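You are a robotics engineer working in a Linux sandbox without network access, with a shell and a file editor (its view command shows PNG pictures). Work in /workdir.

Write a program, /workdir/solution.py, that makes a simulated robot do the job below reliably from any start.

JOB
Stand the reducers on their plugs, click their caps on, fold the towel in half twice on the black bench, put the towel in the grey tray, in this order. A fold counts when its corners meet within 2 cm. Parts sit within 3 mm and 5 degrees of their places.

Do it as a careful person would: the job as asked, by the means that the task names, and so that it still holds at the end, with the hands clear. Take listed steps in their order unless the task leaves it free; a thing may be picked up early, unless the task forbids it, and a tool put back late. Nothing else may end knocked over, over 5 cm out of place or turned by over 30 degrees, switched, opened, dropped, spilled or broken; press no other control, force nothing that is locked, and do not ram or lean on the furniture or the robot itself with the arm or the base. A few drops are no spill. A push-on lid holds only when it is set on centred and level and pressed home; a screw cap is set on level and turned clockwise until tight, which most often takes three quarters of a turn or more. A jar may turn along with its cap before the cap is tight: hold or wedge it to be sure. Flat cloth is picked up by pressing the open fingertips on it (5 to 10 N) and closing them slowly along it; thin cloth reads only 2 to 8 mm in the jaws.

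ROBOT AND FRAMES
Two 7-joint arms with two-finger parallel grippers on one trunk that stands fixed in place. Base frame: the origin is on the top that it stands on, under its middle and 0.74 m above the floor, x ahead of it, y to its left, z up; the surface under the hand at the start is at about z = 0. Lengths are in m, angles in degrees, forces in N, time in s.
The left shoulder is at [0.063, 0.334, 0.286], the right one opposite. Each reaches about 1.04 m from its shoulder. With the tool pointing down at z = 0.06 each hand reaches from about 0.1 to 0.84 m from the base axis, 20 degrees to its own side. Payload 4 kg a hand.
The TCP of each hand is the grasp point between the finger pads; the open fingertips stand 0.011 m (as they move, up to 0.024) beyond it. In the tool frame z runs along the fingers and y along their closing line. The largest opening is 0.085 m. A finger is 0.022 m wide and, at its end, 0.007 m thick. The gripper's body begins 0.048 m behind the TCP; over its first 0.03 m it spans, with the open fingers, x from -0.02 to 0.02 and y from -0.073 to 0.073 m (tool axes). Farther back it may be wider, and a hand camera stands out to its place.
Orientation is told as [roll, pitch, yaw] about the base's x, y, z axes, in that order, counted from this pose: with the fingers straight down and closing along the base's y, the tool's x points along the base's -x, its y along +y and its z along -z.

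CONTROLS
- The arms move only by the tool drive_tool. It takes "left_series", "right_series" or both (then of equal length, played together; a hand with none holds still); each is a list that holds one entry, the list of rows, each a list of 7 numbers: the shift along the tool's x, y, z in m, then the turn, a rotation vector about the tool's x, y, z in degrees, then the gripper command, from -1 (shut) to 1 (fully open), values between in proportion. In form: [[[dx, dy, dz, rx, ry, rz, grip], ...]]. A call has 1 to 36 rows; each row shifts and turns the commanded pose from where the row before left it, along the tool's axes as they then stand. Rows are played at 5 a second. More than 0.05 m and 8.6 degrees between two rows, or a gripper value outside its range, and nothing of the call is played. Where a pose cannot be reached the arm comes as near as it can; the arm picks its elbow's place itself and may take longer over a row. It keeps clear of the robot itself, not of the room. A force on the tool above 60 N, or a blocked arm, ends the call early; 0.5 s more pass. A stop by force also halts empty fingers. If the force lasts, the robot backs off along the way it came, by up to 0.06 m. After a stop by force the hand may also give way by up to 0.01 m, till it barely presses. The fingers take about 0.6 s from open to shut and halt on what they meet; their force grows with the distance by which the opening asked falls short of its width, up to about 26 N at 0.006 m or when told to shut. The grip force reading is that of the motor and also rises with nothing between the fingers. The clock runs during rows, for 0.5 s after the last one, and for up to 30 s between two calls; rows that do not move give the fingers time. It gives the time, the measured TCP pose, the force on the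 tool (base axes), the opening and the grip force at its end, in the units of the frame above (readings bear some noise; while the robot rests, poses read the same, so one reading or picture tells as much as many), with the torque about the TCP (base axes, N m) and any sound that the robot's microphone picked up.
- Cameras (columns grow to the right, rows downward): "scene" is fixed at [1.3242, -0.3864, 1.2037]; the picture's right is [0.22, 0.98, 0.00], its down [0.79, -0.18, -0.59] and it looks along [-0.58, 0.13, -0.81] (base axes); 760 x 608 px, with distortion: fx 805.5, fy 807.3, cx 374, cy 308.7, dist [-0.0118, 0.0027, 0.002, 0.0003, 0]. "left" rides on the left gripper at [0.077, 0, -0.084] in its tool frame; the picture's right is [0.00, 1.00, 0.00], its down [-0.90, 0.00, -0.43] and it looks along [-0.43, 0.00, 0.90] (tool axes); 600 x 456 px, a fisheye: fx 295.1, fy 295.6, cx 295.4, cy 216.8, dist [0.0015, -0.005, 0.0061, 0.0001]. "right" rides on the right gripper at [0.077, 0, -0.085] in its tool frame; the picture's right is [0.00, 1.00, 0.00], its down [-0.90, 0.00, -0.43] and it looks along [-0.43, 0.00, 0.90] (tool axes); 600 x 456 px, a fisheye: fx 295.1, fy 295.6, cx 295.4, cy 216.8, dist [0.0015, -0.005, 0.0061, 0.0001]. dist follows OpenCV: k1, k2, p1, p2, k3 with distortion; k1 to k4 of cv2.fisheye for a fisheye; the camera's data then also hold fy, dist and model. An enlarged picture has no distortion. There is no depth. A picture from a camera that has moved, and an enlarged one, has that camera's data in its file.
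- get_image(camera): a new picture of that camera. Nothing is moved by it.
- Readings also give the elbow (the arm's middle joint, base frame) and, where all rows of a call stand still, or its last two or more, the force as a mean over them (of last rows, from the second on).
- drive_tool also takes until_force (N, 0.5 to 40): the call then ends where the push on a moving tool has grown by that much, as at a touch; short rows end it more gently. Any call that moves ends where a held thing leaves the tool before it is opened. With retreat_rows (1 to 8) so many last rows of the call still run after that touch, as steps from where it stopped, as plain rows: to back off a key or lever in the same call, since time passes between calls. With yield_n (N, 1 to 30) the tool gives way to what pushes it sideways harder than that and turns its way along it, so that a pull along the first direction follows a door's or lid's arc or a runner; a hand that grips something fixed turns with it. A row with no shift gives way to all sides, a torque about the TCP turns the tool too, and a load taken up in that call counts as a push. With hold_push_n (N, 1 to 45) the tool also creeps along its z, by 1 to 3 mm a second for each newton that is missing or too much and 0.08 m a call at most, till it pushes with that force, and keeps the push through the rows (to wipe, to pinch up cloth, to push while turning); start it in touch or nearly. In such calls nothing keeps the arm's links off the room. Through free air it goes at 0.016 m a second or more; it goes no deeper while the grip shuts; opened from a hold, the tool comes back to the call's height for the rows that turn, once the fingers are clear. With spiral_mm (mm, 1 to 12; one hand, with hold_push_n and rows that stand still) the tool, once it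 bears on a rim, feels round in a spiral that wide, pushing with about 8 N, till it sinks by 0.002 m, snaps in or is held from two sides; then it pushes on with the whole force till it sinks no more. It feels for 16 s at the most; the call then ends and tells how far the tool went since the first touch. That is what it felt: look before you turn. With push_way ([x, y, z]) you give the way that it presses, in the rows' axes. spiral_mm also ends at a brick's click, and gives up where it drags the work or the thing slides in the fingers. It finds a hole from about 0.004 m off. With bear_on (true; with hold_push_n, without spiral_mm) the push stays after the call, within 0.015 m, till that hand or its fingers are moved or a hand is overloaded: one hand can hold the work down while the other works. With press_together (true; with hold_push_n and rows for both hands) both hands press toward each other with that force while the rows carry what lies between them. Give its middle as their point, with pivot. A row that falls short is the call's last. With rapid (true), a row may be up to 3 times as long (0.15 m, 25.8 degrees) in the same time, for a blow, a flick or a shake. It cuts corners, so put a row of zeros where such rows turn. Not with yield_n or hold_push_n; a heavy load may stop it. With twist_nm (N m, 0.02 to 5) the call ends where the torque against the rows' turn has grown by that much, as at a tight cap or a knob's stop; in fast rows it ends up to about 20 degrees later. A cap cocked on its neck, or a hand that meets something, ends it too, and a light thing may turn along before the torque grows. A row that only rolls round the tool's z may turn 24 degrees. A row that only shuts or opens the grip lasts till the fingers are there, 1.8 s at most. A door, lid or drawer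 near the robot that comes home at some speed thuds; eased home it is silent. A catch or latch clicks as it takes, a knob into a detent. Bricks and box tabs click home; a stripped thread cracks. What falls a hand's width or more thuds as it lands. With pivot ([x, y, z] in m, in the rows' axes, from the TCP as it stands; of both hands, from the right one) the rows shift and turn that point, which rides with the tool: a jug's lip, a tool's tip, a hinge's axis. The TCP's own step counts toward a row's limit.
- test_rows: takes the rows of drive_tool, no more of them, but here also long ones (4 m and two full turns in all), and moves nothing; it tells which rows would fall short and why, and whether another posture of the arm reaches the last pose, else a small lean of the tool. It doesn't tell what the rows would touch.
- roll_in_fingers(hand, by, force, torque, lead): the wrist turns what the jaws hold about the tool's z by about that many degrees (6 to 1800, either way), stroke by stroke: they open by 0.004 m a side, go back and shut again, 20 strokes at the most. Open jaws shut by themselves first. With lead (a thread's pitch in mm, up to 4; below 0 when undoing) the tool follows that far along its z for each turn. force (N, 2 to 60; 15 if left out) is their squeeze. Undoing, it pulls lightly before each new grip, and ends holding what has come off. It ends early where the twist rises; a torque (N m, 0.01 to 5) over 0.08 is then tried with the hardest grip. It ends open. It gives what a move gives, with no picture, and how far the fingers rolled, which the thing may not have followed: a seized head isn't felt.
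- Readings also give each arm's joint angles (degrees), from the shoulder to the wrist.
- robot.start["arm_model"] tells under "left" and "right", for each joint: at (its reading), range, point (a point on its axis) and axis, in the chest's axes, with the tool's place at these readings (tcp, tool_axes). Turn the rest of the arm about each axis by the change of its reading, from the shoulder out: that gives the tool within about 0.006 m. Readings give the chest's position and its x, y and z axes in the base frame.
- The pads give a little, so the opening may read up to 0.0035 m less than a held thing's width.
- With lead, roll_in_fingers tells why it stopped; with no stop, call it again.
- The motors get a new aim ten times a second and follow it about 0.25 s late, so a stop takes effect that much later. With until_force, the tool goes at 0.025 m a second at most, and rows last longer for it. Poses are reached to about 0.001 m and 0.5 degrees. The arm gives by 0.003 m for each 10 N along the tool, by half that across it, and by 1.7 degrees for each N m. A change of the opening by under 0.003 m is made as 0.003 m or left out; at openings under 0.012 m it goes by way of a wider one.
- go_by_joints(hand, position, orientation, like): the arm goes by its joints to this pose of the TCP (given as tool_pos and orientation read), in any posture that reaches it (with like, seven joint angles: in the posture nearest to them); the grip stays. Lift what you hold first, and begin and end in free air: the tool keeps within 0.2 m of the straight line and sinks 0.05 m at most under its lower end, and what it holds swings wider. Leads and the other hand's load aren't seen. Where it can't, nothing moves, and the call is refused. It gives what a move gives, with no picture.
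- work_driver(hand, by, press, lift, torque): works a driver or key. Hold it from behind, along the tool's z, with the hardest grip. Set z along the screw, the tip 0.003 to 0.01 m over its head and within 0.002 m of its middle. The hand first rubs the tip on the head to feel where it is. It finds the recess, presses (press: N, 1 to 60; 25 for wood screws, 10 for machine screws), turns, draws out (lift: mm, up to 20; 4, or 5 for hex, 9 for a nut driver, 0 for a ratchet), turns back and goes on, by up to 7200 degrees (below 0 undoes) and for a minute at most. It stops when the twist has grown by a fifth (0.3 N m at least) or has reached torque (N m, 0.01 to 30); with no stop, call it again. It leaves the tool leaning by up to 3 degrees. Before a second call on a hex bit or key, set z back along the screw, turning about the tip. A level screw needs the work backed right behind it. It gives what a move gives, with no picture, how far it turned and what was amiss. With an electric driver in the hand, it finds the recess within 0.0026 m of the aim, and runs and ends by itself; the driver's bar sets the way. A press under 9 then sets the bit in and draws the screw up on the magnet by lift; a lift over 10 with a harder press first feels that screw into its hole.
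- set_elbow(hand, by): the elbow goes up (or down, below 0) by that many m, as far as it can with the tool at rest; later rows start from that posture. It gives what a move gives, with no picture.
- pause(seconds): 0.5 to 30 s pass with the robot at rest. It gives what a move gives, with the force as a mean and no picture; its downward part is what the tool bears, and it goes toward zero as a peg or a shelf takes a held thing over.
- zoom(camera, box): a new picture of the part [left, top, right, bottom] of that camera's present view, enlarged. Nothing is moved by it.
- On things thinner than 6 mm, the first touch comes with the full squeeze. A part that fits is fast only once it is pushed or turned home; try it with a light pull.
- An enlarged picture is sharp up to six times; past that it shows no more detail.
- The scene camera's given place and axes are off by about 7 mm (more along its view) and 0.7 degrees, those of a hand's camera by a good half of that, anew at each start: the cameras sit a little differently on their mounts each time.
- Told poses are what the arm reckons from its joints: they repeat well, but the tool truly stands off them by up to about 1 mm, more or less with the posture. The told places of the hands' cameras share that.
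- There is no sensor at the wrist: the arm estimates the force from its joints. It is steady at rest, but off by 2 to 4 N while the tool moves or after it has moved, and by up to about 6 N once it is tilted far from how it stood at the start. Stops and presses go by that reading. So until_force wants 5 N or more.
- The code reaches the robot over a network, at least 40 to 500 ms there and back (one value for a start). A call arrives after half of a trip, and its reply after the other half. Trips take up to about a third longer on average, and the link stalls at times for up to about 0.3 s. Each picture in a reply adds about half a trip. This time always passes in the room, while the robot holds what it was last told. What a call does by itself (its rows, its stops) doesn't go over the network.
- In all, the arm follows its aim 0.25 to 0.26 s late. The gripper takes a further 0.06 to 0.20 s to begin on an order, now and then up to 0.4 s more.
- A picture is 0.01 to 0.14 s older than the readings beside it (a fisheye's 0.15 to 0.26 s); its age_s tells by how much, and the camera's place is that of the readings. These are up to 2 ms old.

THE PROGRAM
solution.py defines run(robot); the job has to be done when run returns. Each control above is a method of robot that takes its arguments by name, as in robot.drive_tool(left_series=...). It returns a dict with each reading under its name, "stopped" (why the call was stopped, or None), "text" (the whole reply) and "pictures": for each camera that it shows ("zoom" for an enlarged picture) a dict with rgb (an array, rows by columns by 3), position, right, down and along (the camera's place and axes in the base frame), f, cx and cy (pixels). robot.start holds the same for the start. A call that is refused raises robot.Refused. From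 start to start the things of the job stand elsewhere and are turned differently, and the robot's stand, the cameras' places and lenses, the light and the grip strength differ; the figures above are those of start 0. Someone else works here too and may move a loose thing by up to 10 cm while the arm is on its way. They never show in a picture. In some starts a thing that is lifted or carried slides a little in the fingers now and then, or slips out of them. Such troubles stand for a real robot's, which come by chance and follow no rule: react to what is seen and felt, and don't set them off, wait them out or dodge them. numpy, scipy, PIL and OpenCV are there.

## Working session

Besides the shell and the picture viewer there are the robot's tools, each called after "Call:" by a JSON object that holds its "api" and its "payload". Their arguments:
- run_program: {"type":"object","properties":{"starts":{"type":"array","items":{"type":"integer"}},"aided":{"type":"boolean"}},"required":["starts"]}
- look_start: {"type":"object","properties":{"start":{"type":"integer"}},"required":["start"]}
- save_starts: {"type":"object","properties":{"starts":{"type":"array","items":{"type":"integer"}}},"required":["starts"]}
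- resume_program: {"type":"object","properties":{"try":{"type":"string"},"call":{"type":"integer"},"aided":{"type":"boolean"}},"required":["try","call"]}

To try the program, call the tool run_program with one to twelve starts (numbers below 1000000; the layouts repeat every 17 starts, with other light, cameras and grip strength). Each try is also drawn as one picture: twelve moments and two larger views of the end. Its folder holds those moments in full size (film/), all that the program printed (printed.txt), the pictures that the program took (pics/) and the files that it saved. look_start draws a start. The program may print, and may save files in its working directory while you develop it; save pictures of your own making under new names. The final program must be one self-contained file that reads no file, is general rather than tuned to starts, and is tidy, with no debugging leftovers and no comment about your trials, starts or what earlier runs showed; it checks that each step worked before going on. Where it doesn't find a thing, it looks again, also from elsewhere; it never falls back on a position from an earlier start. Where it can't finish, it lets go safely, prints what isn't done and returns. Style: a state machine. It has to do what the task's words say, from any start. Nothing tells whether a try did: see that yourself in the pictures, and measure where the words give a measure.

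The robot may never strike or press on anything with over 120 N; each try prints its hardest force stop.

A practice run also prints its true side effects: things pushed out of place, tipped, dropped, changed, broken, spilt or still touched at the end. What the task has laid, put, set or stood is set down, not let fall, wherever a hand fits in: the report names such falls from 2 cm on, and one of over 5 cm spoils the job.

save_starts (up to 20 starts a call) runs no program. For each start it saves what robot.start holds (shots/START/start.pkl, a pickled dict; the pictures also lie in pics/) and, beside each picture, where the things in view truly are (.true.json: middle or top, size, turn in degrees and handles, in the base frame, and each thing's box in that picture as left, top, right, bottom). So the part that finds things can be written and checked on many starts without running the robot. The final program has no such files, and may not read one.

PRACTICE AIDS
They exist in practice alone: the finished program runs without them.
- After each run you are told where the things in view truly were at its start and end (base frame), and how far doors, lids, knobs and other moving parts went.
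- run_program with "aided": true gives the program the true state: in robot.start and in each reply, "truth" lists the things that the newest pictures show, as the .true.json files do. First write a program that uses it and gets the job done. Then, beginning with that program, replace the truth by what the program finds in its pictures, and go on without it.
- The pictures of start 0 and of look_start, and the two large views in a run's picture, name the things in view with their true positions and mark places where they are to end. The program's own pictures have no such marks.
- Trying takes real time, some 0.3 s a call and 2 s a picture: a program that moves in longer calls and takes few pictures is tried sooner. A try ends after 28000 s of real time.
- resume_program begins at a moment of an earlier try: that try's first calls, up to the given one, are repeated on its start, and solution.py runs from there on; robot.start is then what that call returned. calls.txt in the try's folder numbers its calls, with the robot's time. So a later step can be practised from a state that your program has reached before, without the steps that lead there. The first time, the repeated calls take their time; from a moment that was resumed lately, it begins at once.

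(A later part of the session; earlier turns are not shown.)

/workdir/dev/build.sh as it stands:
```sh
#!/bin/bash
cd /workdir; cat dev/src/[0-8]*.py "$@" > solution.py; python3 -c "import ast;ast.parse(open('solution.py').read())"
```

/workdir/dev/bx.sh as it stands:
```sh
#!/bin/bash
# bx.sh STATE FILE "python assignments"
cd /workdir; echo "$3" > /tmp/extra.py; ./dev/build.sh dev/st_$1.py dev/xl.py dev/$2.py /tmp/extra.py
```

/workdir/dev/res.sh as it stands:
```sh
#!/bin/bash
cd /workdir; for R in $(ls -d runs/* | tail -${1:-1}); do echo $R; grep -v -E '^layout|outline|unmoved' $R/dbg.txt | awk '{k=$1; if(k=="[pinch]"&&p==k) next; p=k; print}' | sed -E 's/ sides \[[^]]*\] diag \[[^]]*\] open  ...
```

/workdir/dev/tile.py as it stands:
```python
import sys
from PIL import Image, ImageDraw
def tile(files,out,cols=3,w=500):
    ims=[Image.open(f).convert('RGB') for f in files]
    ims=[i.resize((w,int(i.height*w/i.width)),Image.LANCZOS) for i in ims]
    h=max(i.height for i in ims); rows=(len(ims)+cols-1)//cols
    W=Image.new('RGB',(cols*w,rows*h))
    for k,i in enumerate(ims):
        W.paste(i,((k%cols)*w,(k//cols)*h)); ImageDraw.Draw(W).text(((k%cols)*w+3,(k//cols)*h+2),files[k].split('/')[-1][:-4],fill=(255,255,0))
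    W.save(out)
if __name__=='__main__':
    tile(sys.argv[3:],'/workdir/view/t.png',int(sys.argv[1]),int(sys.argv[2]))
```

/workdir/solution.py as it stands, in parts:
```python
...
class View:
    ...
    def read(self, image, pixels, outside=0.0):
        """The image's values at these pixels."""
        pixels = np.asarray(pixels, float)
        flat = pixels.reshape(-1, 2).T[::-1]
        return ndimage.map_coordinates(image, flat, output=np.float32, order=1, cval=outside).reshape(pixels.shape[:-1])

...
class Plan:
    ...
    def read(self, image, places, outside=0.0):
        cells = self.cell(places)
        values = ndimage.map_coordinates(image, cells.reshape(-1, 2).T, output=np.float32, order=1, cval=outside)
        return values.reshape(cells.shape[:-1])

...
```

```bash
cd /workdir; ./dev/res.sh 2; ./dev/bx.sh 082_start113 x17 "PRESS=False; D=0.035; H=0.035; TIPZ=0.006; OPENING=0.05"; python3 -c "import ast;ast.parse(open('solution.py').read())"
```

```text
runs/083_start113
  shape 1 sides [1.5 4.0 7.9 3.6] skew 541 stray 1.9 blunt [3.4 -2.0 6.7 6.0] [[231 -144] [500 -267] [586 -087] [312 039]]
    [start] [[313 030 016] [577 -088 008] [584 -093 001] [316 030 001]] top 016 MAX 298 298
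11.2 right {'left': array([ 4.34325585e-01, -5.58106486e-02,  2.23777778e-02,  2.45285466e+02,
        00000000e+00,  00000000e+00]), 'right': array([ 3.69622887e-01, -1.96390456e-01,  2.23777778e-02,  6.52854657e+01,
        00000000e+00,  00000000e+00])}
  pressed r [370 -196 022 65.6 100 200] [-300 -300 5.9]
  pinched [right] [2.3]
0 0 2.3
    [up] [[308 014 017] [570 -103 008] [576 -108 001] [311 016 001]] top 031 MAX 295 294
020 0 2.3
    [up] [[307 006 017] [566 -109 008] [572 -114 001] [310 009 001]] top 052 MAX 291 291
040 0 2.3
    [up] [[307 -002 017] [559 -118 009] [565 -124 001] [309 000 001]] top 070 MAX 286 285
040 020 2.3
    [up] [[310 -016 017] [547 -127 009] [554 -132 001] [313 -014 001]] top 071 MAX 271 270
040 040 2.3
    [up] [[312 -033 017] [535 -139 009] [542 -144 001] [315 -031 001]] top 071 MAX 256 255
020 060 2.3
    [up] [[314 -041 017] [529 -143 009] [536 -148 001] [317 -038 001]] top 050 MAX 247 246
000 060 2.3
    [up] [[314 -040 017] [531 -142 009] [538 -147 001] [317 -038 001]] top 035 MAX 249 248
runs/084_start113
  shape 1 sides [1.4 4.1 8.3 3.4] skew 670 stray 1.9 blunt [3.2 -2.0 7.2 6.1] [[231 -144] [500 -267] [587 -087] [311 039]]
    [start] [[313 030 016] [577 -088 008] [584 -093 001] [316 030 001]] top 016 MAX 298 298
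  pressed r [369 -196 022 65.3 -100 000] [400 -1.0 5.0]
  pinched [right] [2.9]
    [ridge] [[315 -027 017] [538 -134 008] [545 -139 001] [317 -025 001]] top 036 MAX 256 256
  pressed l [420 -089 024 244.9 -500 -200] [-2.5 2.3 6.2]
  pinched [left] [15.7]
both l [420 -088 014] [-1.3 2.4 -400] 15.7 r [348 -242 014] [400 -1.0 700] 2.3 None
    [pinched] [[329 -023 016] [529 -120 009] [539 -127 001] [331 -022 001]] top 047 MAX 235 234
  lay 7.8 [446 -156 209.2] 166
  via [384 -165 127 64.8 166] [0]
  carried [680 -026 156 119.2 166] miss [-032 -297 591 046 664] [13.7 2.3] None
    [hang] [[609 056 049] [641 068 047] [635 056 020] [626 067 048]] top 189 MAX 39 34
  carried [446 -157 009 119.1 167] miss [-043 -532 950 -078 1.0] [5.2 2.3] None
    [laid] [[462 -008 001] [485 -009 007] [505 -002 001] [462 -013 011]] top 044 MAX 45 44
    [survey] [[464 -007 001] [490 -007 006] [507 -001 001] [464 -012 011]] top 036 MAX 45 44
  shape 2 sides [900 388 14.5 19.1] skew -7.6 stray 9.5 blunt [1.4 11.0 1.9 21.5] [[363 -082] [474 -247] [604 -169] [501 016]]
  stow [12.9 22.2 88.5] left [427 -159 029 124.1 000 000] [106 166 014 44.2]
  pressed l [427 -160 027 124.1 300 000] [-500 1.7 4.1]
  pinched [left] [2.0]
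    [pinch] [[463 -004 001] [486 -005 007] [504 003 001] [463 -009 011]] top 037 MAX 44 43
  drawn [276 -010 039 44.1 -200 100] miss [-220 -386 -200] 2.0 None
    [lined] [[434 -010 001] [427 -035 010] [450 -048 001] [429 -011 011]] top 036 MAX 44 43
  drawn [108 159 037 44.3 -8.2 -14.8] miss [315 -101 -266] 2.0 None
    [survey] [[272 149 005] [261 123 014] [287 107 005] [267 148 015]] top 028 MAX 47 46
  shape 2 sides [7.3 31.4 7.7 -223] skew -14.9 stray 18.5 blunt [3.3 22.8 10.8 15.0] [[149 -012] [306 120] [172 243] [037 089]]
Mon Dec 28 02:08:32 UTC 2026
```

Call:
{"api": "resume_program", "payload": {"try": "082_start113", "call": 463, "aided": true}}

```text
start 113: the program ran to its end; ended at 804 s after 55 calls; force stops 0; side effects: none; picture: runs/085_start113/film.png
truly, at the start (base frame, m): large reducer middle [0.718, -0.266, 0.023], turned -178.0 degrees; large reducer middle [0.658, -0.332, 0.023], turned 124.0 degrees; large reducer middle [0.396, -0.272, 0.023], turned 32.0 degrees; small reducer middle [0.737, -0.41, 0.02], turned -36.0 degrees; small reducer middle [0.765, -0.474, 0.02], turned -149.0 degrees; small reducer middle [0.603, -0.24, 0.02], turned 108.0 degrees; red dust cap middle [0.475, -0.116, 0.006], turned -170.0 degrees; red dust cap middle [0.558, -0.182, 0.006], turned -144.0 degrees; red dust cap middle [0.467, -0.222, 0.006], turned 101.0 degrees; yellow dust cap middle [0.665, -0.175, 0.006], turned 113.0 degrees; yellow dust cap middle [0.471, -0.02, 0.006], turned -111.0 degrees; yellow dust cap middle [0.571, -0.087, 0.006], turned 61.0 degrees; towel middle [0.303, -0.138, 0.022], its own corners [[0.373, -0.204, 0.001], [0.292, -0.221, 0.001], [0.263, -0.143, 0.025], [0.309, -0.012, 0.001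]], 26% lying open; black bench top [0.305, -0.26, 0.0], turned 135.0 degrees; towel tray top [0.151, 0.117, 0.004], turned 134.0 degrees; fittings leaflet middle [0.408, -0.551, 0.133], turned 130.0 degrees
truly, at the end (base frame, m): large reducer middle [0.558, -0.468, 0.035], turned -177.0 degrees; large reducer middle [0.505, -0.415, 0.035], turned 113.0 degrees; large reducer middle [0.611, -0.521, 0.035], turned 25.0 degrees; small reducer middle [0.609, -0.417, 0.032], turned 7.0 degrees; small reducer middle [0.662, -0.469, 0.032], turned -136.0 degrees; small reducer middle [0.556, -0.364, 0.032], turned 148.0 degrees; red dust cap middle [0.611, -0.521, 0.054], turned -172.0 degrees; red dust cap middle [0.558, -0.468, 0.054], turned -168.0 degrees; red dust cap middle [0.505, -0.415, 0.054], turned 97.0 degrees; yellow dust cap middle [0.556, -0.364, 0.049], turned 110.0 degrees; yellow dust cap middle [0.662, -0.469, 0.049], turned -115.0 degrees; yellow dust cap middle [0.609, -0.417, 0.049], turned 57.0 degrees; towel middle [0.164, 0.122, 0.01], its own corners [[0.275, 0.152, 0.005], [0.263, 0.157, 0.016], [0.284, 0.134, 0.01], [0.273, 0.15, 0.011]], 27% lying open; black bench top [0.305, -0.26, 0.0], turned 135.0 degrees; towel tray top [0.151, 0.117, 0.004], turned 134.0 degrees; grey tray middle [0.151, 0.117, 0.013], turned 134.0 degrees
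```

```bash
cd /workdir; ./dev/res.sh 1; ls runs/$(ls runs | tail -1)/pics
```

```text
runs/085_start113
  shape 1 sides [1.3 4.2 8.3 3.3] skew 598 stray 1.9 blunt [3.1 -1.9 7.2 6.0] [[231 -144] [500 -267] [586 -087] [311 039]]
    [start] [[313 030 016] [577 -088 008] [584 -093 001] [316 030 001]] top 016 MAX 298 298
  pressed r [370 -197 022 65.4 200 100] [100 -700 6.0]
  pinched [right] [2.9]
    [ridge] [[311 -017 017] [547 -127 008] [554 -132 001] [313 -016 001]] top 034 MAX 269 269
both l [426 -075 016] [-400 1.7 900] 14.8 r [355 -229 014] [700 -800 -400] 2.3 None
    [pinched] [[333 -012 016] [534 -106 008] [545 -114 001] [334 -011 001]] top 046 MAX 236 235
  lay 7.6 [435 -146 209.2] 166
  via [391 -152 127 65.3 166] [0]
  carried [669 -014 155 119.4 165] miss [-820 1.6 323 286 -562] [14.4 2.9] None
    [hang] [[604 067 046] [629 080 046] [619 069 020] [618 077 047]] top 184 MAX 30 28
  carried [436 -146 008 119.3 166] miss [107 -523 250 186 039] [14.4 2.3] None
    [laid] [[470 -002 001] [482 -001 009] [498 006 002] [473 -003 006]] top 039 MAX 29 29
    [survey] [[470 -001 001] [482 000 010] [498 006 003] [473 -002 006]] top 026 MAX 29 29
  shape 2 sides [-4.3 3.2 7.2 14.0] skew 2.2 stray 5.5 blunt [511 9.6 5.0 10.5] [[357 -076] [463 -238] [598 -164] [495 014]]
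  stow [12.8 21.6 88.4] left [418 -152 029 123.2 000 000] [106 166 014 44.2]
  pressed l [419 -152 028 123.4 300 300] [-700 1.7 5.6]
  pinched [left] [3.2]
    [pinch] [[469 -001 001] [477 -003 011] [496 005 006] [472 -003 009]] top 055 MAX 28 28
  drawn [277 -009 040 44.5 -100 -000] miss [021 715 1.5] 2.0 None
    [lined] [[431 -013 001] [426 -017 013] [443 -036 008] [429 -016 009]] top 052 MAX 27 26
  drawn [109 159 038 44.2 -8.4 -14.9] miss [1.3 -015 1.2] 2.0 None
    [survey] [[275 152 005] [263 157 016] [284 134 010] [273 150 011]] top 043 MAX 32 31
  shape 2 sides [12.8 7.5 -6.3 3.4] skew 1.1 stray 5.4 blunt [7.9 12.4 4.7 11.1] [[151 -013] [295 141] [172 241] [044 098]]
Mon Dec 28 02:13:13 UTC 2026
516_right.json
516_right.png
517_right.json
517_right.png
518_scene.json
518_scene.png
519_scene.json
519_scene.png
530_left.json
530_left.png
531_scene.json
531_scene.png
532_zoom.json
532_zoom.png
537_left.json
537_left.png
538_zoom.json
538_zoom.png
541_scene.json
541_scene.png
543_scene.json
543_scene.png
548_right.json
548_right.png
549_scene.json
549_scene.png
552_left.json
552_left.png
560_left.json
560_left.png
562_scene.json
562_scene.png
568_right.json
568_right.png
569_scene.json
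569_scene.png
570_scene.json
570_scene.png
571_zoom.json
571_zoom.png
```

```bash
cd /workdir; P=runs/085_start113/pics; python3 dev/tile.py 2 640 $P/530_left.png $P/532_zoom.png $P/537_left.png $P/538_zoom.png
```

```text
(no output)
```

View /workdir/view/t.png

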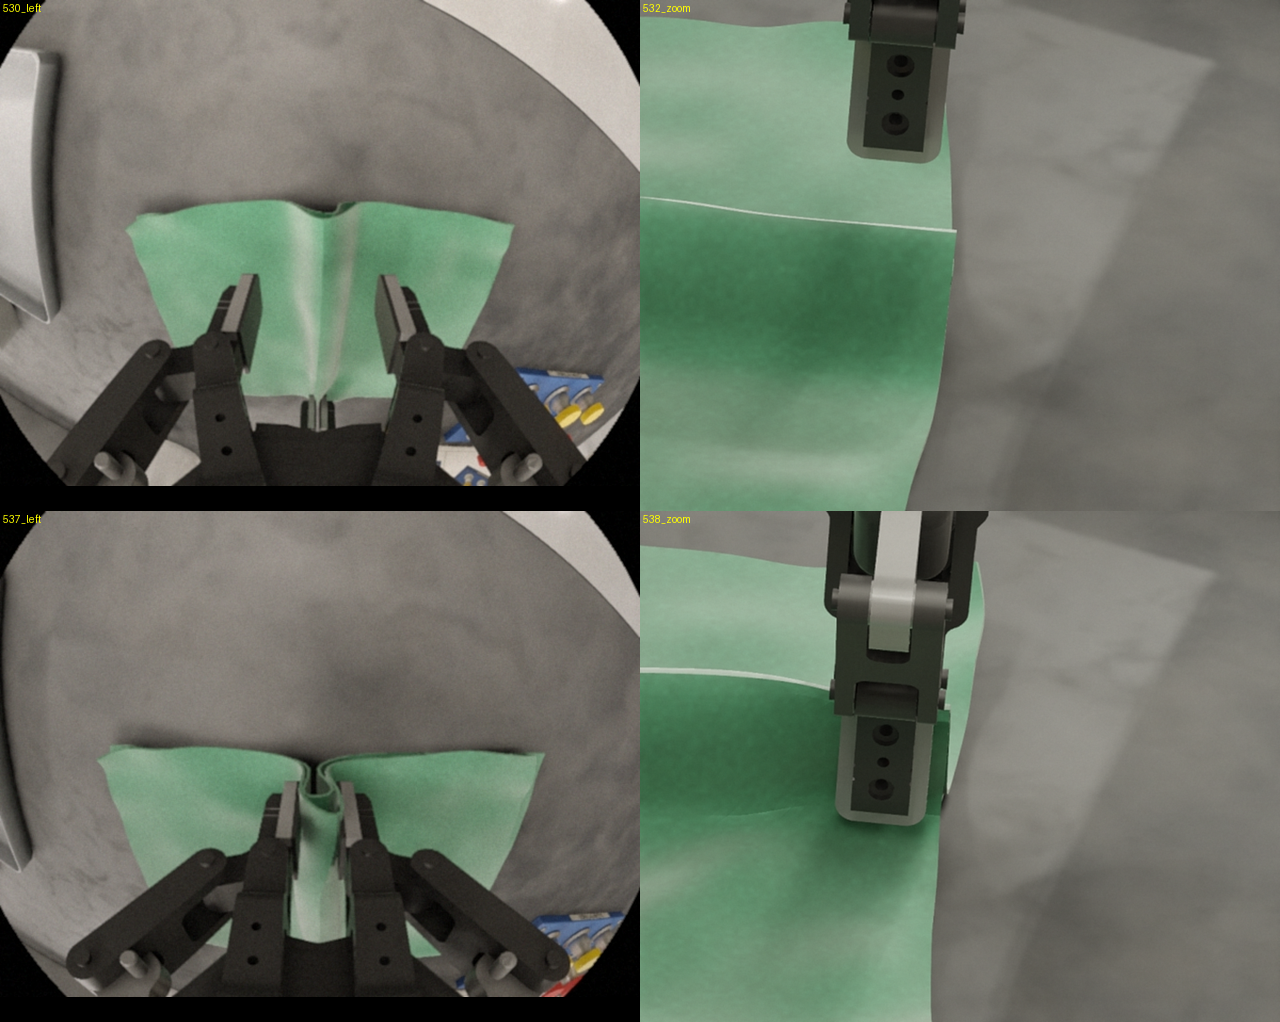

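```bash
cd /workdir; for i in 8 9 10 11 12 13 14 15 16; do echo "--- x$i"; head -c 1500 dev/x$i.py; done
```

```text
--- x8

def trial(x, hand, place, closing, force, opening, rows, gathered=0.014):
    b = x.body
    P = {hand: x.pose(hand, place, closing, opening)}
    c0 = x.corners(); L = lambda c: np.array([norm(c[0] - c[1]), norm(c[2] - c[3])]) * 1e3
    b.move({hand: [shifted(P[hand], [0, 0, 0.018])]}, openings={hand: opening}, speed=0.15)
    b.move(P, speed=0.06)
    b.stay([hand], 4, hold_push_n=force)
    f0 = b.force(hand)[2]
    b.grip({hand: gathered}, rows=rows, hold_push_n=force, rest=0)
    c1 = x.corners(); f1 = b.force(hand)[2]
    b.grip({hand: opening + 0.004}, rows=5, hold_push_n=10.0, rest=0)
    x.up([hand], 0.018)
    dbg('force', force, f0, f1, 'opening', opening, 'rows', rows, 'from', L(c0), 'gather', L(c0) - L(c1))

def run(robot):
    x = X(robot); c = x.corners()
    a, bb = (c[0, :2] + c[3, :2]) / 2, (c[1, :2] + c[2, :2]) / 2
    along = unit(bb - a); inward = -across(along)
    mid = (a + bb) / 2
    x.room.travel('right', shifted(x.pose('right', mid, bearing(along), 0.052), [0, 0, 0.05]), 0.1, 0.052)
    rng = np.random.default_rng(1)
    for k in range(18):
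        force = [6.0, 10.0, 14.0][k % 3]
        trial(x, 'right', mid + rng.uniform(-0.04, 0.04) * along + rng.uniform(0.014, 0.026) * inward, bearing(along), force, 0.052, 5)
--- x9
def run(robot):
    x = X(robot); f = x.f; cloth = x.cloth
    f.folds = 1; f.laid_by = np.array([[0.42, -0.14]]); f.expected = np.array([0.45, -0.06]) + 0.17 * SQUARE
    f.survey(); f.misfit()
    pinches = fold_pinches(f.long_middles(), (0.010, 0.020), opening=OPENING, gathered=GATHERED, force=FORCE, rise=RISE)
    drape = Drape.of(norm(pinches[0].place - pinches[1].place) - SLACK, 0.147 - 0.026, 0.026, 0.196, 0.196)
    strain, shared, poses = cloth.pair_options(pinches)[0]
    f.take(shared, poses)
    edge_lay(x, drape, -8, -8, 0.17)
    cloth.release(HANDS, 0.04); f.folds = 2
    f.survey(); f.misfit()
OPENING, GATHERED, SLACK, FORCE, RISE = 0.081, 0.028, 0.002, 8.0, 0.011
--- x10

def towel(x): return [t for t in x.robot.get_image(camera='scene')['truth'] if t['name'] == 'towel'][0]
def trial(x, shared, poses, hands, force, opening, steps):
    b = x.body
    P = {h: raised(poses[h], tip_reach(opening) + 0.002) for h in hands}
    c0 = x.corners(); along = unit(c0[1, :2] - c0[0, :2])
    b.move({h: [shifted(P[h], [0, 0, 0.018])] for h in P}, openings={h: opening for h in P}, speed=0.15)
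    b.move(P, speed=0.06)
    b.stay(P, 4, hold_push_n=force)
    dbg(hands, 'force', force, 'opening', opening, 'from', norm(c0[[0, 2]] - c0[[1, 3]]) * 1e3)
    for gathered in steps:
        b.grip({h: gathered for h in P}, rows=3, hold_push_n=force, rest=0)
        t = towel(x); c1 = np.array(t['own_corners'])
        dbg('   to', gathered, [b.width(h) * 1e3 for h in P], 'top', t['top_z'] * 1e3, 'moved', ((c1 - c0)[:, :2] @ along * 1e3).round().astype(int), [b.force(h)[2] for h in P])
    b.grip({h: opening + 0.003 for h in P}, rows=5, hold_push_n=10.0, rest=0)
    x.up(P, 0.018)

def run(robot):
    x = X(robot); c = x.corners()
    k = np.array([[0.274, -0.115], [0.559, -0.194], [0.616, 0.001], [0.323, 0.075]])
    pinches = fold_pinches(k, (0.010, 0.020), opening=0.052)
    strain, shared, poses = x.cloth.pair_options(pinches)[0]
    x.cloth.hover(shared, poses)
    for t in TRIALS: trial(x, shared, poses, *t)
TRIALS = [(HANDS, 8.0, 0.078, (0.06, 0.04, 0.025, 0.016)), (HANDS, 8.0, 0.046, (0.032, 0.02, 0.014)), (HANDS, 8.0, 0.062, (0.045, 0.03, 0.02))]
--- x11

def run(robot):
    x = X(robot); f = x.f; cloth = x.cloth; b = x.body
    f.folds = 1; f.laid_by = np.array([[0.42, -0.14]])
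    k = np.array([[0.274, -0.116], [0.560, -0.192], [0.617, 0.001], [0.323, 0.076]])
    pinches = fold_pinches(k, INSETS, opening=OPENING, gathered=GATHERED, force=FORCE, rise=RISE)
    for p in pinches: p.place = p.place + OFF * unit(k[1] - k[0])
    lead = (OPENING - 0.012) / 2
    drape = Drape.of(norm(pinches[0].place - pinches[1].place) - SLACK, 0.147 - lead, lead, 0.196, 0.196)
    strain, shared, poses = cloth.pair_options(pinches)[0]
    cloth.hover(shared, poses)
    cloth.pinch(shared, poses)
    for h in HANDS: dbg_cloth(b, 'pinch', h)
    edge_lay(x, drape, -8, -8, 0.17)
    cloth.release(HANDS, 0.04); f.folds = 2
    f.survey(); f.misfit()
INSETS, OFF, OPENING, GATHERED, SLACK, FORCE, RISE = (0.010, 0.016), 0.0, 0.078, 0.016, 0.002, 8.0, 0.003
--- x12

def moved(x, what, c0, along):
    t = [t for t in x.robot.get_image(camera='scene')['truth'] if t['name'] == 'towel'][0]; c = np.array(t['own_corners'])
    dbg('   ', what, 'along', ((c - c0)[:, :2] @ along * 1e3).round().astype(int), 'across', ((c - c0)[:, :2] @ across(along) * 1e3).round().astype(int), 'top', t['top_z'] * 1e3, [x.body.width(h) * 1e3 for h in HANDS])

def run(robot):
    x = X(robot); f = x.f; cloth = x.cloth; b = x.body
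    f.folds = 1; f.laid_by = np.array([[0.42, -0.14]])
    k = np.array([[0.274, -0.116], [0.560, -0.192], [0.617, 0.001], [0.323, 0.076]])
    along, c0 = unit(k[1] - k[0]), x.corners()
    pinches = fold_pinches(k, INSETS, opening=OPENING, gathered=GATHERED, force=FORCE, rise=RISE)
    for p in pinches: p.place = p.place + OFF * along
    drape = Drape.of(norm(pinches[0].place - pinches[1].place) - SLACK, 0.147 - LEAD, LEAD, 0.196, 0.196)
    strain, shared, poses = cloth.pair_options(pinches)[0]
    first = [h for h in HANDS if shared[h] is pinches[0]][0]; second = fellow(first)
    cloth.hover(shared, poses)
    cloth.pinch(shared, {first: poses[first]})
    moved(x, 'first', c0, along)
    cloth.pinch(shared, {second: poses[second]})
    moved(x, 'second', c0, along)
    edge_lay(x, drape, -8, -8, 0.17)
    cloth.release(HANDS, 0.04); f.folds = 2
    f.survey(); f.misfit()
INSETS, OPENING, GATHERED, SLACK, FORCE, RISE, LEAD, OFF = (0.010, 0.024), 0.052, 0.010, 0.002, 6.0, 0.0015, 0.022, 0.0
--- x13

def moved(x, what, c0, along):
    t = [t for t in x.robot.get_image(camera='scene')['truth'] if t['name'] == 'towel'][0]; c = np.array(t['own_corners'])
    dbg('   ', what, 'along', ((c - c0)[:, :2] @ along * 1e3).round().astype(int), 'across', ((c - c0)[:, :2] @ across(along) * 1e3).round().astype(int), 'top', t['top_z'] * 1e3, [x.body.width(h) * 1e3 for h in HANDS], x.body.tips('left')[2] * 1e3)

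def run(robot):
    x = X(robot); f = x.f; cloth = x.cloth; b = x.body
    k = np.array([[0.274, -0.116], [0.560, -0.192], [0.617, 0.001], [0.323, 0.076]])
    along, c0 = unit(k[1] - k[0]), x.corners()
    pinches = fold_pinches(k, INSETS, opening=0.052, gathered=0.014, force=6.0, rise=0.004)
    strain, shared, poses = cloth.pair_options(pinches)[0]
    cloth.hover(shared, poses)
    cloth.pinch(shared, {'right': poses['right']})
    h = 'left'; P = {h: poses[h]}
    def see(what):
        robot.zoom(camera=h, box=[235, 190, 355, 310]); moved(x, what, c0, along)
    b.move({h: shifted(P[h], [0, 0, 0.018])}); b.move(P, speed=0.06); b.stay(P, 4, hold_push_n=6.0)
    for g in (0.028, 0.016, 0.010):
        b.grip({h: g}, rows=3, hold_push_n=6.0, rest=0); see('g%.0f' % (g * 1e3))
    b.move({h: shifted(b.pose(h), [0, 0, 0.0015])}, rest=0)
    for g in (0.006, 0.0):
        b.grip({h: g}, rest=1); see('g%.0f' % (g * 1e3))
    for z in (0.008, 0.012, 0.02):
        b.move({k: shifted(b.pose(k), [0, 0, z]) for k in HANDS}, speed=0.06); see('up')
INSETS = (0.010, 0.030)
--- x14

def moved(x, what, c0, along):
    t = [t for t in x.robot.get_image(camera='scene')['truth'] if t['name'] == 'towel'][0]; c = np.array(t['own_corners'])
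    dbg('   ', what, 'along', ((c - c0)[:, :2] @ along * 1e3).round().astype(int), 'across', ((c - c0)[:, :2] @ across(along) * 1e3).round().astype(int), 'top', t['top_z'] * 1e3, [x.body.width(h) * 1e3 for h in HANDS])

def gather(b, h, pose, opening, force):
    b.move({h: shifted(pose, [0, 0, 0.018])}, openings={h: opening}, speed=0.15); b.move({h: pose}, speed=0.06); b.stay([h], 4, hold_push_n=force)
    b.grip({h: GATHERED}, rows=6, hold_push_n=force, rest=0)
    b.move({h: shifted(b.pose(h), [0, 0, RISE])}, rest=0)
    b.grip({h: 0.007}, rows=2, rest=0); b.grip({h: 0.0}, rest=0)

def run(robot):
    x = X(robot); f = x.f; cloth = x.cloth; b = x.body
    f.folds = 1; f.laid_by = np.array([[0.42, -0.14]])
    k = np.array([[0.274, -0.116], [0.560, -0.192], [0.617, 0.001], [0.323, 0.076]])
    along, c0 = unit(k[1] - k[0]), x.corners()
    pinches = fold_pinches(k, INSETS, opening=OPENING)
    for p in pinches: p.place = p.place + OFF * along
    drape = Drape.of(norm(pinches[0].place - pinches[1].place) - SLACK, 0.147 - 0.02, 0.02, 0.196, 0.196)
    strain, shared, poses = cloth.pair_options(pinches)[0]
    dbg(strain, poses['left'], poses['right'])
    first = [h for h in HANDS if shared[h] is pinches[0]][0]; second = fellow(first)
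    cloth.hover(shared, poses)
    gather(b, first, poses[first], OPENING, 6.0)
    b.lif--- x15

def run(robot):
    body = Body(robot); room = Room(body)
    for hand in HANDS: body.elbow_up(hand)
    cloth = Cloth.__new__(Cloth); cloth.body = body; cloth.room = room; cloth.home = np.array([0.45, -0.15, 90.0])
    T = {'left': 180, 'right': 0}
    for mid, ang in (((0.45, -0.15), 110.0), ((0.4, -0.2), 70.0), ((0.4, -0.2), 45.0)):
        P = cloth.pair_poses(np.array([*mid, 0.25, ang, 0.22]), T)
        if ang == 110:
            for h in ('right', 'left'): room.travel(h, P[h], 0.25, 0.05)
        else: body.move(P)
        dbg(ang, body.pose('left'), body.pose('right'))
        for gap in np.arange(0.17, 0.08, -0.01):
            P = cloth.pair_poses(np.array([*mid, 0.25, ang, gap]), T)
            series = {f"{hand}_series": [body.rows([body.pose(hand), P[hand]], [0.05])] for hand in HANDS}
            dbg('  ', gap, room.gaps('left', P['left'], 0.05, other=P['right'])[0], robot.test_rows(**series)['text'][:200])
    body.view('scene')
--- x16

def run(robot):
    x = X(robot); f, cloth, body = x.f, x.cloth, x.body
    corners = x.half()
    pinches = fold_pinches(corners, (0.01, 0.035), opening=0.053, gathered=0.01, rise=0.0015)
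    strain, shared, poses = cloth.pair_options(pinches)[0]
    closed = next(h for h in HANDS if shared[h] is pinches[0]); hand = fellow(closed)
    dbg(strain, closed, poses)
    cloth.hover(shared, poses)
    out = unit(pinches[0].place - pinches[1].place); edge = corners[2:].mean(0)
    x.zoom(edge, 0.12)
    cloth.pinch(shared, {closed: poses[closed]})
    base = body.pose(closed)
    for H, D in STEPS:
        body.move({closed: shifted(base, [*(D * out), H])}, speed=0.06)
        x.zoom(edge + D * out, 0.12); dbg(H, D, body.width(closed) * 1e3); dbg_cloth(body, 'up', hand)
```

```bash
cd /workdir; for s in 102 104 108 111 112 113; do echo == $s; grep -E "layers|\[pinch\]|\[survey\]|\[laid\]|\[hang\]|== fold|== stow|pressed" runs/082_start$s/dbg.txt | awk '/== fold/{n++} n>=2' | sed -E 's/ sides \[[^]]*\] diag \[[^]]*\] open [0-9.]*//; s/0\.([0-9]{3})/\1/g' | head -24 | cut -c1-140; done
```

```text
== 102
== fold 772 (1210)
  pressed r [414 -167 022 64.7 -200 -200] [-400 -500 5.4]
    [pinch] [[614 -085 010] [355 040 001] [346 038 001] [609 -084 007]] top 035 MAX 295 295
  pressed l [484 -021 023 244.9 000 000] [-1.2 -500 6.2]
  layers 000 2.4
    [pinch] [[603 -065 010] [380 043 001] [372 042 001] [599 -066 007]] top 035 MAX 255 255
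  pressed l [480 -020 022 244.9 -000 100] [-200 1.0 6.6]
  layers 4.0 2.8
    [pinch] [[602 -059 010] [378 041 001] [370 041 001] [596 -062 006]] top 035 MAX 253 253
  pressed l [487 -023 022 244.6 -200 -200] [000 -400 6.5]
  layers -4.0 2.4
    [pinch] [[606 -063 009] [381 042 001] [373 042 001] [601 -068 005]] top 035 MAX 256 256
  pressed l [482 -020 022 244.6 -200 100] [-2.1 2.3 6.8]
  layers 2.0 4.0
    [pinch] [[604 -059 008] [399 046 001] [393 046 001] [595 -069 001]] top 035 MAX 236 236
    [hang] [[605 169 033] [560 143 052] [560 139 037] [602 149 037]] top 177 MAX 55 54
    [laid] [[488 091 010] [467 085 003] [464 086 005] [494 075 004]] top 031 MAX 32 32
    [survey] [[492 093 012] [468 087 003] [468 089 005] [498 077 004]] top 022 MAX 32 32
  pressed r [604 -060 026 257.5 300 000] [-1.0 2.0 5.2]
    [pinch] [[502 091 011] [474 086 003] [474 088 005] [503 076 004]] top 031 MAX 31 31
  pressed l [469 -053 024 60.1 200 700] [1.2 600 5.5]
    [pinch] [[724 -105 007] [489 -046 012] [483 -062 001] [663 -134 001]] top 111 MAX 245 245
    [hang] [[342 -260 150] [167 -135 279] [262 -301 001] [391 -318 124]] top 299 MAX 337 289
    [laid] [[470 -132 001] [388 081 007] [307 -286 002] [494 -199 001]] top 027 MAX 376 376
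== 104
== fold 654 (1009)
  pressed r [295 -330 023 36.8 8.1 099] [-3.8 -600 7.2]
    [pinch] [[332 -112 011] [508 -341 017] [512 -358 005] [343 -120 007]] top 032 MAX 305 305
  pressed l [425 -233 023 216.3 300 000] [-500 2.2 6.5]
  layers 000 3.6
    [pinch] [[359 -120 012] [503 -303 017] [513 -324 005] [363 -127 008]] top 035 MAX 256 256
    [hang] [[576 -116 027] [626 -124 045] [597 -122 016] [585 -126 021]] top 176 MAX 54 51
    [laid] [[484 -107 001] [475 -102 018] [500 -111 009] [501 -116 001]] top 032 MAX 34 30
    [survey] [[483 -106 001] [474 -101 018] [499 -110 010] [499 -115 001]] top 024 MAX 33 29
  pressed r [345 -113 026 228.3 200 -200] [-2.9 -800 6.4]
    [pinch] [[483 -105 001] [474 -100 018] [499 -110 010] [499 -114 001]] top 023 MAX 33 29
  pressed r [349 -114 025 228.4 -200 -200] [-2.0 900 6.1]
    [pinch] [[485 -104 001] [473 -100 019] [501 -109 010] [501 -114 001]] top 026 MAX 36 31
    [survey] [[479 -076 003] [481 -070 023] [469 -054 001] [419 -055 001]] top 079 MAX 67 64
  pressed r [495 -135 025 243.2 000 -100] [100 -500 2.4]
    [pinch] [[478 -071 004] [476 -054 017] [470 -055 001] [422 -055 001]] top 078 MAX 58 58
  pressed l [447 -202 024 157.1 100 -300] [-500 1.4 4.6]
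    [pinch] [[435 -221 009] [417 -271 019] [478 -557 028] [447 -440 001]] top 092 MAX 339 339
    [hang] [[137 -096 281] [154 -203 016] [200 -487 229] [158 -412 100]] top 282 MAX 399 396
== 108
== fold 570 (904)
  pressed r [296 -330 023 37.3 7.8 199] [-1.1 -300 5.7]
    [pinch] [[515 -347 002] [342 -115 001] [338 -110 003] [512 -342 004]] top 032 MAX 296 296
  pressed l [424 -233 023 217.4 -100 -100] [-600 800 6.2]
  layers 000 2.9
    [pinch] [[517 -329 003] [361 -119 001] [361 -117 004] [512 -322 005]] top 033 MAX 263 263
  pressed l [421 -230 023 217.1 -200 -100] [200 -900 5.3]
  layers 4.0 2.9
    [pinch] [[517 -326 003] [354 -116 001] [357 -115 004] [512 -317 005]] top 033 MAX 266 266
  pressed l [427 -235 023 217.2 -300 -100] [500 400 5.6]
  layers -4.0 3.1
    [pinch] [[516 -302 004] [366 -121 001] [370 -119 004] [510 -298 006]] top 034 MAX 235 235
  pressed l [424 -230 023 217.1 -300 000] [-200 700 5.7]
  layers 2.0 3.6
    [pinch] [[515 -307 004] [359 -118 001] [363 -117 004] [509 -301 006]] top 033 MAX 245 245
    [hang] [[597 -120 030] [586 -125 027] [570 -125 029] [595 -126 043]] top 175 MAX 29 27
    [laid] [[489 -118 004] [491 -127 003] [491 -123 001] [482 -120 006]] top 033 MAX 12 11
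    [survey] [[485 -114 005] [488 -123 002] [487 -119 001] [480 -116 007]] top 022 MAX 12 11
== stow 685 (1183)
  pressed r [357 -214 025 272.6 100 -100] [-2.0 -200 3.7]
    [pinch] [[468 -116 008] [470 -124 002] [469 -120 001] [459 -127 007]] top 046 MAX 14 14
    [survey] [[400 -003 012] [394 -004 006] [399 001 005] [387 006 011]] top 027 MAX 16 16
== 111
== fold 766 (1300)
  pressed r [294 -345 023 37.1 7.8 -199] [000 1.7 6.5]
    [pinch] [[338 -131 001] [510 -366 005] [513 -365 017] [341 -138 008]] top 034 MAX 293 292
  pressed l [423 -249 023 217.0 000 -100] [-1.2 1.9 6.4]
  layers 000 5.2
    [pinch] [[358 -138 001] [511 -342 005] [514 -339 017] [363 -147 009]] top 035 MAX 255 255
    [hang] [[592 -158 022] [596 -160 026] [610 -156 030] [577 -159 037]] top 176 MAX 34 33
    [laid] [[495 -152 002] [496 -153 007] [498 -150 016] [478 -145 001]] top 031 MAX 25 21
    [survey] [[501 -157 002] [502 -158 007] [504 -157 018] [484 -149 001]] top 022 MAX 27 22
== stow 825 (1419)
  pressed r [363 -244 024 268.2 -300 100] [300 1.3 4.2]
    [pinch] [[491 -157 002] [491 -158 007] [493 -156 017] [474 -148 001]] top 034 MAX 26 21
    [survey] [[352 -027 008] [349 -026 012] [351 -025 024] [359 -023 007]] top 024 MAX 19 10
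== 112
== fold 590 (993)
  pressed r [451 -205 022 66.6 -000 -100] [-1.2 -800 7.6]
    [pinch] [[655 -108 009] [388 008 011] [385 007 001] [650 -107 007]] top 032 MAX 294 293
  pressed l [517 -055 022 245.9 -200 -200] [-1.2 200 6.4]
  layers 000 2.4
    [pinch] [[643 -088 008] [408 011 011] [402 012 001] [645 -100 007]] top 032 MAX 268 268
  pressed l [513 -054 022 246.0 100 100] [-1.7 1.1 6.2]
  layers 4.0 2.4
    [pinch] [[639 -083 008] [403 010 011] [399 012 001] [641 -094 007]] top 032 MAX 264 264
  pressed l [521 -057 023 246.4 -100 000] [-1.7 -300 5.6]
  layers -4.0 3.5
    [pinch] [[632 -074 006] [417 013 011] [413 015 001] [637 -090 008]] top 034 MAX 247 247
    [hang] [[606 154 046] [583 118 036] [597 136 035] [607 127 026]] top 174 MAX 44 43
    [laid] [[490 065 008] [505 064 001] [508 068 003] [511 060 011]] top 029 MAX 22 22
    [survey] [[491 066 008] [505 064 001] [509 068 003] [512 060 011]] top 021 MAX 22 22
== stow 683 (1365)
  pressed r [462 -093 024 306.8 -100 -800] [-900 -1.1 4.6]
    [pinch] [[477 053 007] [491 053 001] [495 056 003] [499 049 012]] top 037 MAX 23 22
    [survey] [[313 160 009] [316 132 005] [316 133 007] [308 129 018]] top 029 MAX 33 31
  pressed r [217 238 030 181.2 -000 300] [-400 -500 6.0]
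    [pinch] [[312 167 010] [316 138 005] [315 138 007] [308 134 018]] top 033 MAX 34 33
  pressed l [576 -172 027 212.7 32.1 089] [000 -2.2 1.3]
    [pinch] [[780 -199 047] [629 -191 036] [660 -177 023] [708 -185 024]] top 104 MAX 152 151
    [hang] [[403 -280 243] [285 -227 197] [346 -255 168] [383 -280 174]] top 301 MAX 137 129
== 113
== fold 708 (1224)
  pressed r [370 -195 022 65.1 000 000] [-100 -1.8 4.9]
    [pinch] [[309 008 015] [561 -112 009] [575 -116 001] [311 013 001]] top 037 MAX 294 294
  pressed l [439 -046 023 245.2 -200 -100] [-1.2 2.5 5.8]
  layers 000 2.3
    [pinch] [[325 011 016] [551 -093 009] [565 -096 001] [325 016 001]] top 039 MAX 265 265
  pressed l [436 -045 023 245.2 -200 000] [-500 4.2 6.8]
  layers 4.0 2.3
    [pinch] [[321 009 016] [549 -089 008] [562 -091 001] [317 014 001]] top 039 MAX 267 267
  pressed l [443 -048 023 245.5 -000 -100] [000 3.1 5.1]
  layers -4.0 2.3
    [pinch] [[331 012 015] [553 -096 009] [566 -098 001] [323 016 001]] top 039 MAX 268 268
  pressed l [438 -045 023 245.4 -500 -100] [-400 3.0 6.8]
  layers 2.0 2.3
    [pinch] [[330 011 015] [551 -092 008] [564 -094 001] [323 015 001]] top 039 MAX 265 265
  pressed l [441 -047 023 245.2 -200 100] [-1.6 1.4 6.2]
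  layers -2.0 2.3
    [pinch] [[334 013 015] [551 -093 008] [564 -094 001] [328 017 001]] top 039 MAX 261 261
TROUBLE fold the fingers don't get both layers of the towel None                                                             
    [survey] [[313 009 016] [559 -095 008] [572 -097 002] [306 013 001]] top 030 MAX 288 288
  pressed l [314 -001 024 204.7 000 -200] [-1.5 1.5 4.4] r [561 -101 024 290.2 200 100] [000 -1.6 5.6]
    [pinch] [[327 -017 035] [539 -103 011] [571 -096 001] [320 -020 011]] top 035 MAX 262 262
    [pinch] [[327 -017 035] [539 -103 011] [571 -096 001] [320 -020 011]] top 035 MAX 262 262
    [hang] [[360 146 419] [188 -028 395] [371 050 140] [360 149 393]] top 419 MAX 323 247
```

```bash
cd /workdir; ls runs/082_start113/pics | grep png | awk -F_ '$1>463 && $1<560' | tr '\n' ' '; echo; ls runs/082_start102/pics | grep png | awk -F_ '$1>447 && $1<530' | tr '\n' ' '; echo; ls runs/082_start111/pics | grep png | tail -22 | tr '\n' ' '; cat dev/tile.py dev/crop.py
```

```text
478_scene.png 480_right.png 481_scene.png 484_left.png 485_right.png 493_left.png 494_right.png 497_scene.png 500_scene.png 505_right.png 506_scene.png 510_right.png 518_right.png 527_left.png 542_left.png 556_left.png 
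461_scene.png 463_right.png 464_scene.png 467_left.png 468_right.png 476_left.png 477_right.png 481_scene.png 484_scene.png 489_right.png 490_scene.png 494_right.png 502_right.png 511_left.png 526_left.png 
492_scene.png 495_left.png 496_right.png 504_left.png 505_right.png 508_scene.png 511_scene.png 516_right.png 517_scene.png 521_right.png 529_right.png 538_left.png 542_scene.png 544_scene.png 549_right.png 550_scene.png 552_right.png 554_right.png 562_right.png 564_scene.png 569_right.png 570_scene.png import sys
from PIL import Image, ImageDraw
def tile(files,out,cols=3,w=500):
    ims=[Image.open(f).convert('RGB') for f in files]
    ims=[i.resize((w,int(i.height*w/i.width)),Image.LANCZOS) for i in ims]
    h=max(i.height for i in ims); rows=(len(ims)+cols-1)//cols
    W=Image.new('RGB',(cols*w,rows*h))
    for k,i in enumerate(ims):
        W.paste(i,((k%cols)*w,(k//cols)*h)); ImageDraw.Draw(W).text(((k%cols)*w+3,(k//cols)*h+2),files[k].split('/')[-1][:-4],fill=(255,255,0))
    W.save(out)
if __name__=='__main__':
    tile(sys.argv[3:],'/workdir/view/t.png',int(sys.argv[1]),int(sys.argv[2]))
import sys,glob
from PIL import Image, ImageDraw
R=sorted(glob.glob('/workdir/runs/*'))[-1]
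fs=[f for f in sorted(glob.glob(R+'/pics/*.png')) if int(f.split('/')[-1].split('_')[0])>int(sys.argv[1]) and 'scene' not in f]
cols=int(sys.argv[2]); box=tuple(map(int,sys.argv[3].split(','))) if len(sys.argv)>3 else (100,170,500,330)
w,h=box[2]-box[0],box[3]-box[1]
W=Image.new('RGB',(cols*w,(len(fs)+cols-1)//cols*h))
for k,f in enumerate(fs):
    W.paste(Image.open(f).crop(box),(k%cols*w,k//cols*h)); ImageDraw.Draw(W).text((k%cols*w+3,k//cols*h+2),f.split('/')[-1][:-4],fill=(255,255,0))
W.save('/workdir/view/t.png')
```

```bash
cd /workdir; cat > dev/tc.py <<'E'
import sys
from PIL import Image, ImageDraw
cols=int(sys.argv[1]); box=tuple(map(int,sys.argv[2].split(','))); z=float(sys.argv[3]); fs=sys.argv[4:]
w,h=int((box[2]-box[0])*z),int((box[3]-box[1])*z)
W=Image.new('RGB',(cols*w,(len(fs)+cols-1)//cols*h))
for k,f in enumerate(fs):
    W.paste(Image.open(f).convert('RGB').crop(box).resize((w,h),Image.BICUBIC),(k%cols*w,k//cols*h)); ImageDraw.Draw(W).text((k%cols*w+3,k//cols*h+2),f.split('/')[-3][-3:]+' '+f.split('/')[-1][:-4],fill=(255,255,0))
W.save('/workdir/view/t.png')
E
R=runs/082_start; python3 dev/tc.py 3 215,190,375,310 2.8 ${R}113/pics/{527,542,556}_left.png ${R}102/pics/{511,526}_left.png ${R}111/pics/538_left.png
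```

```text
(no output)
```

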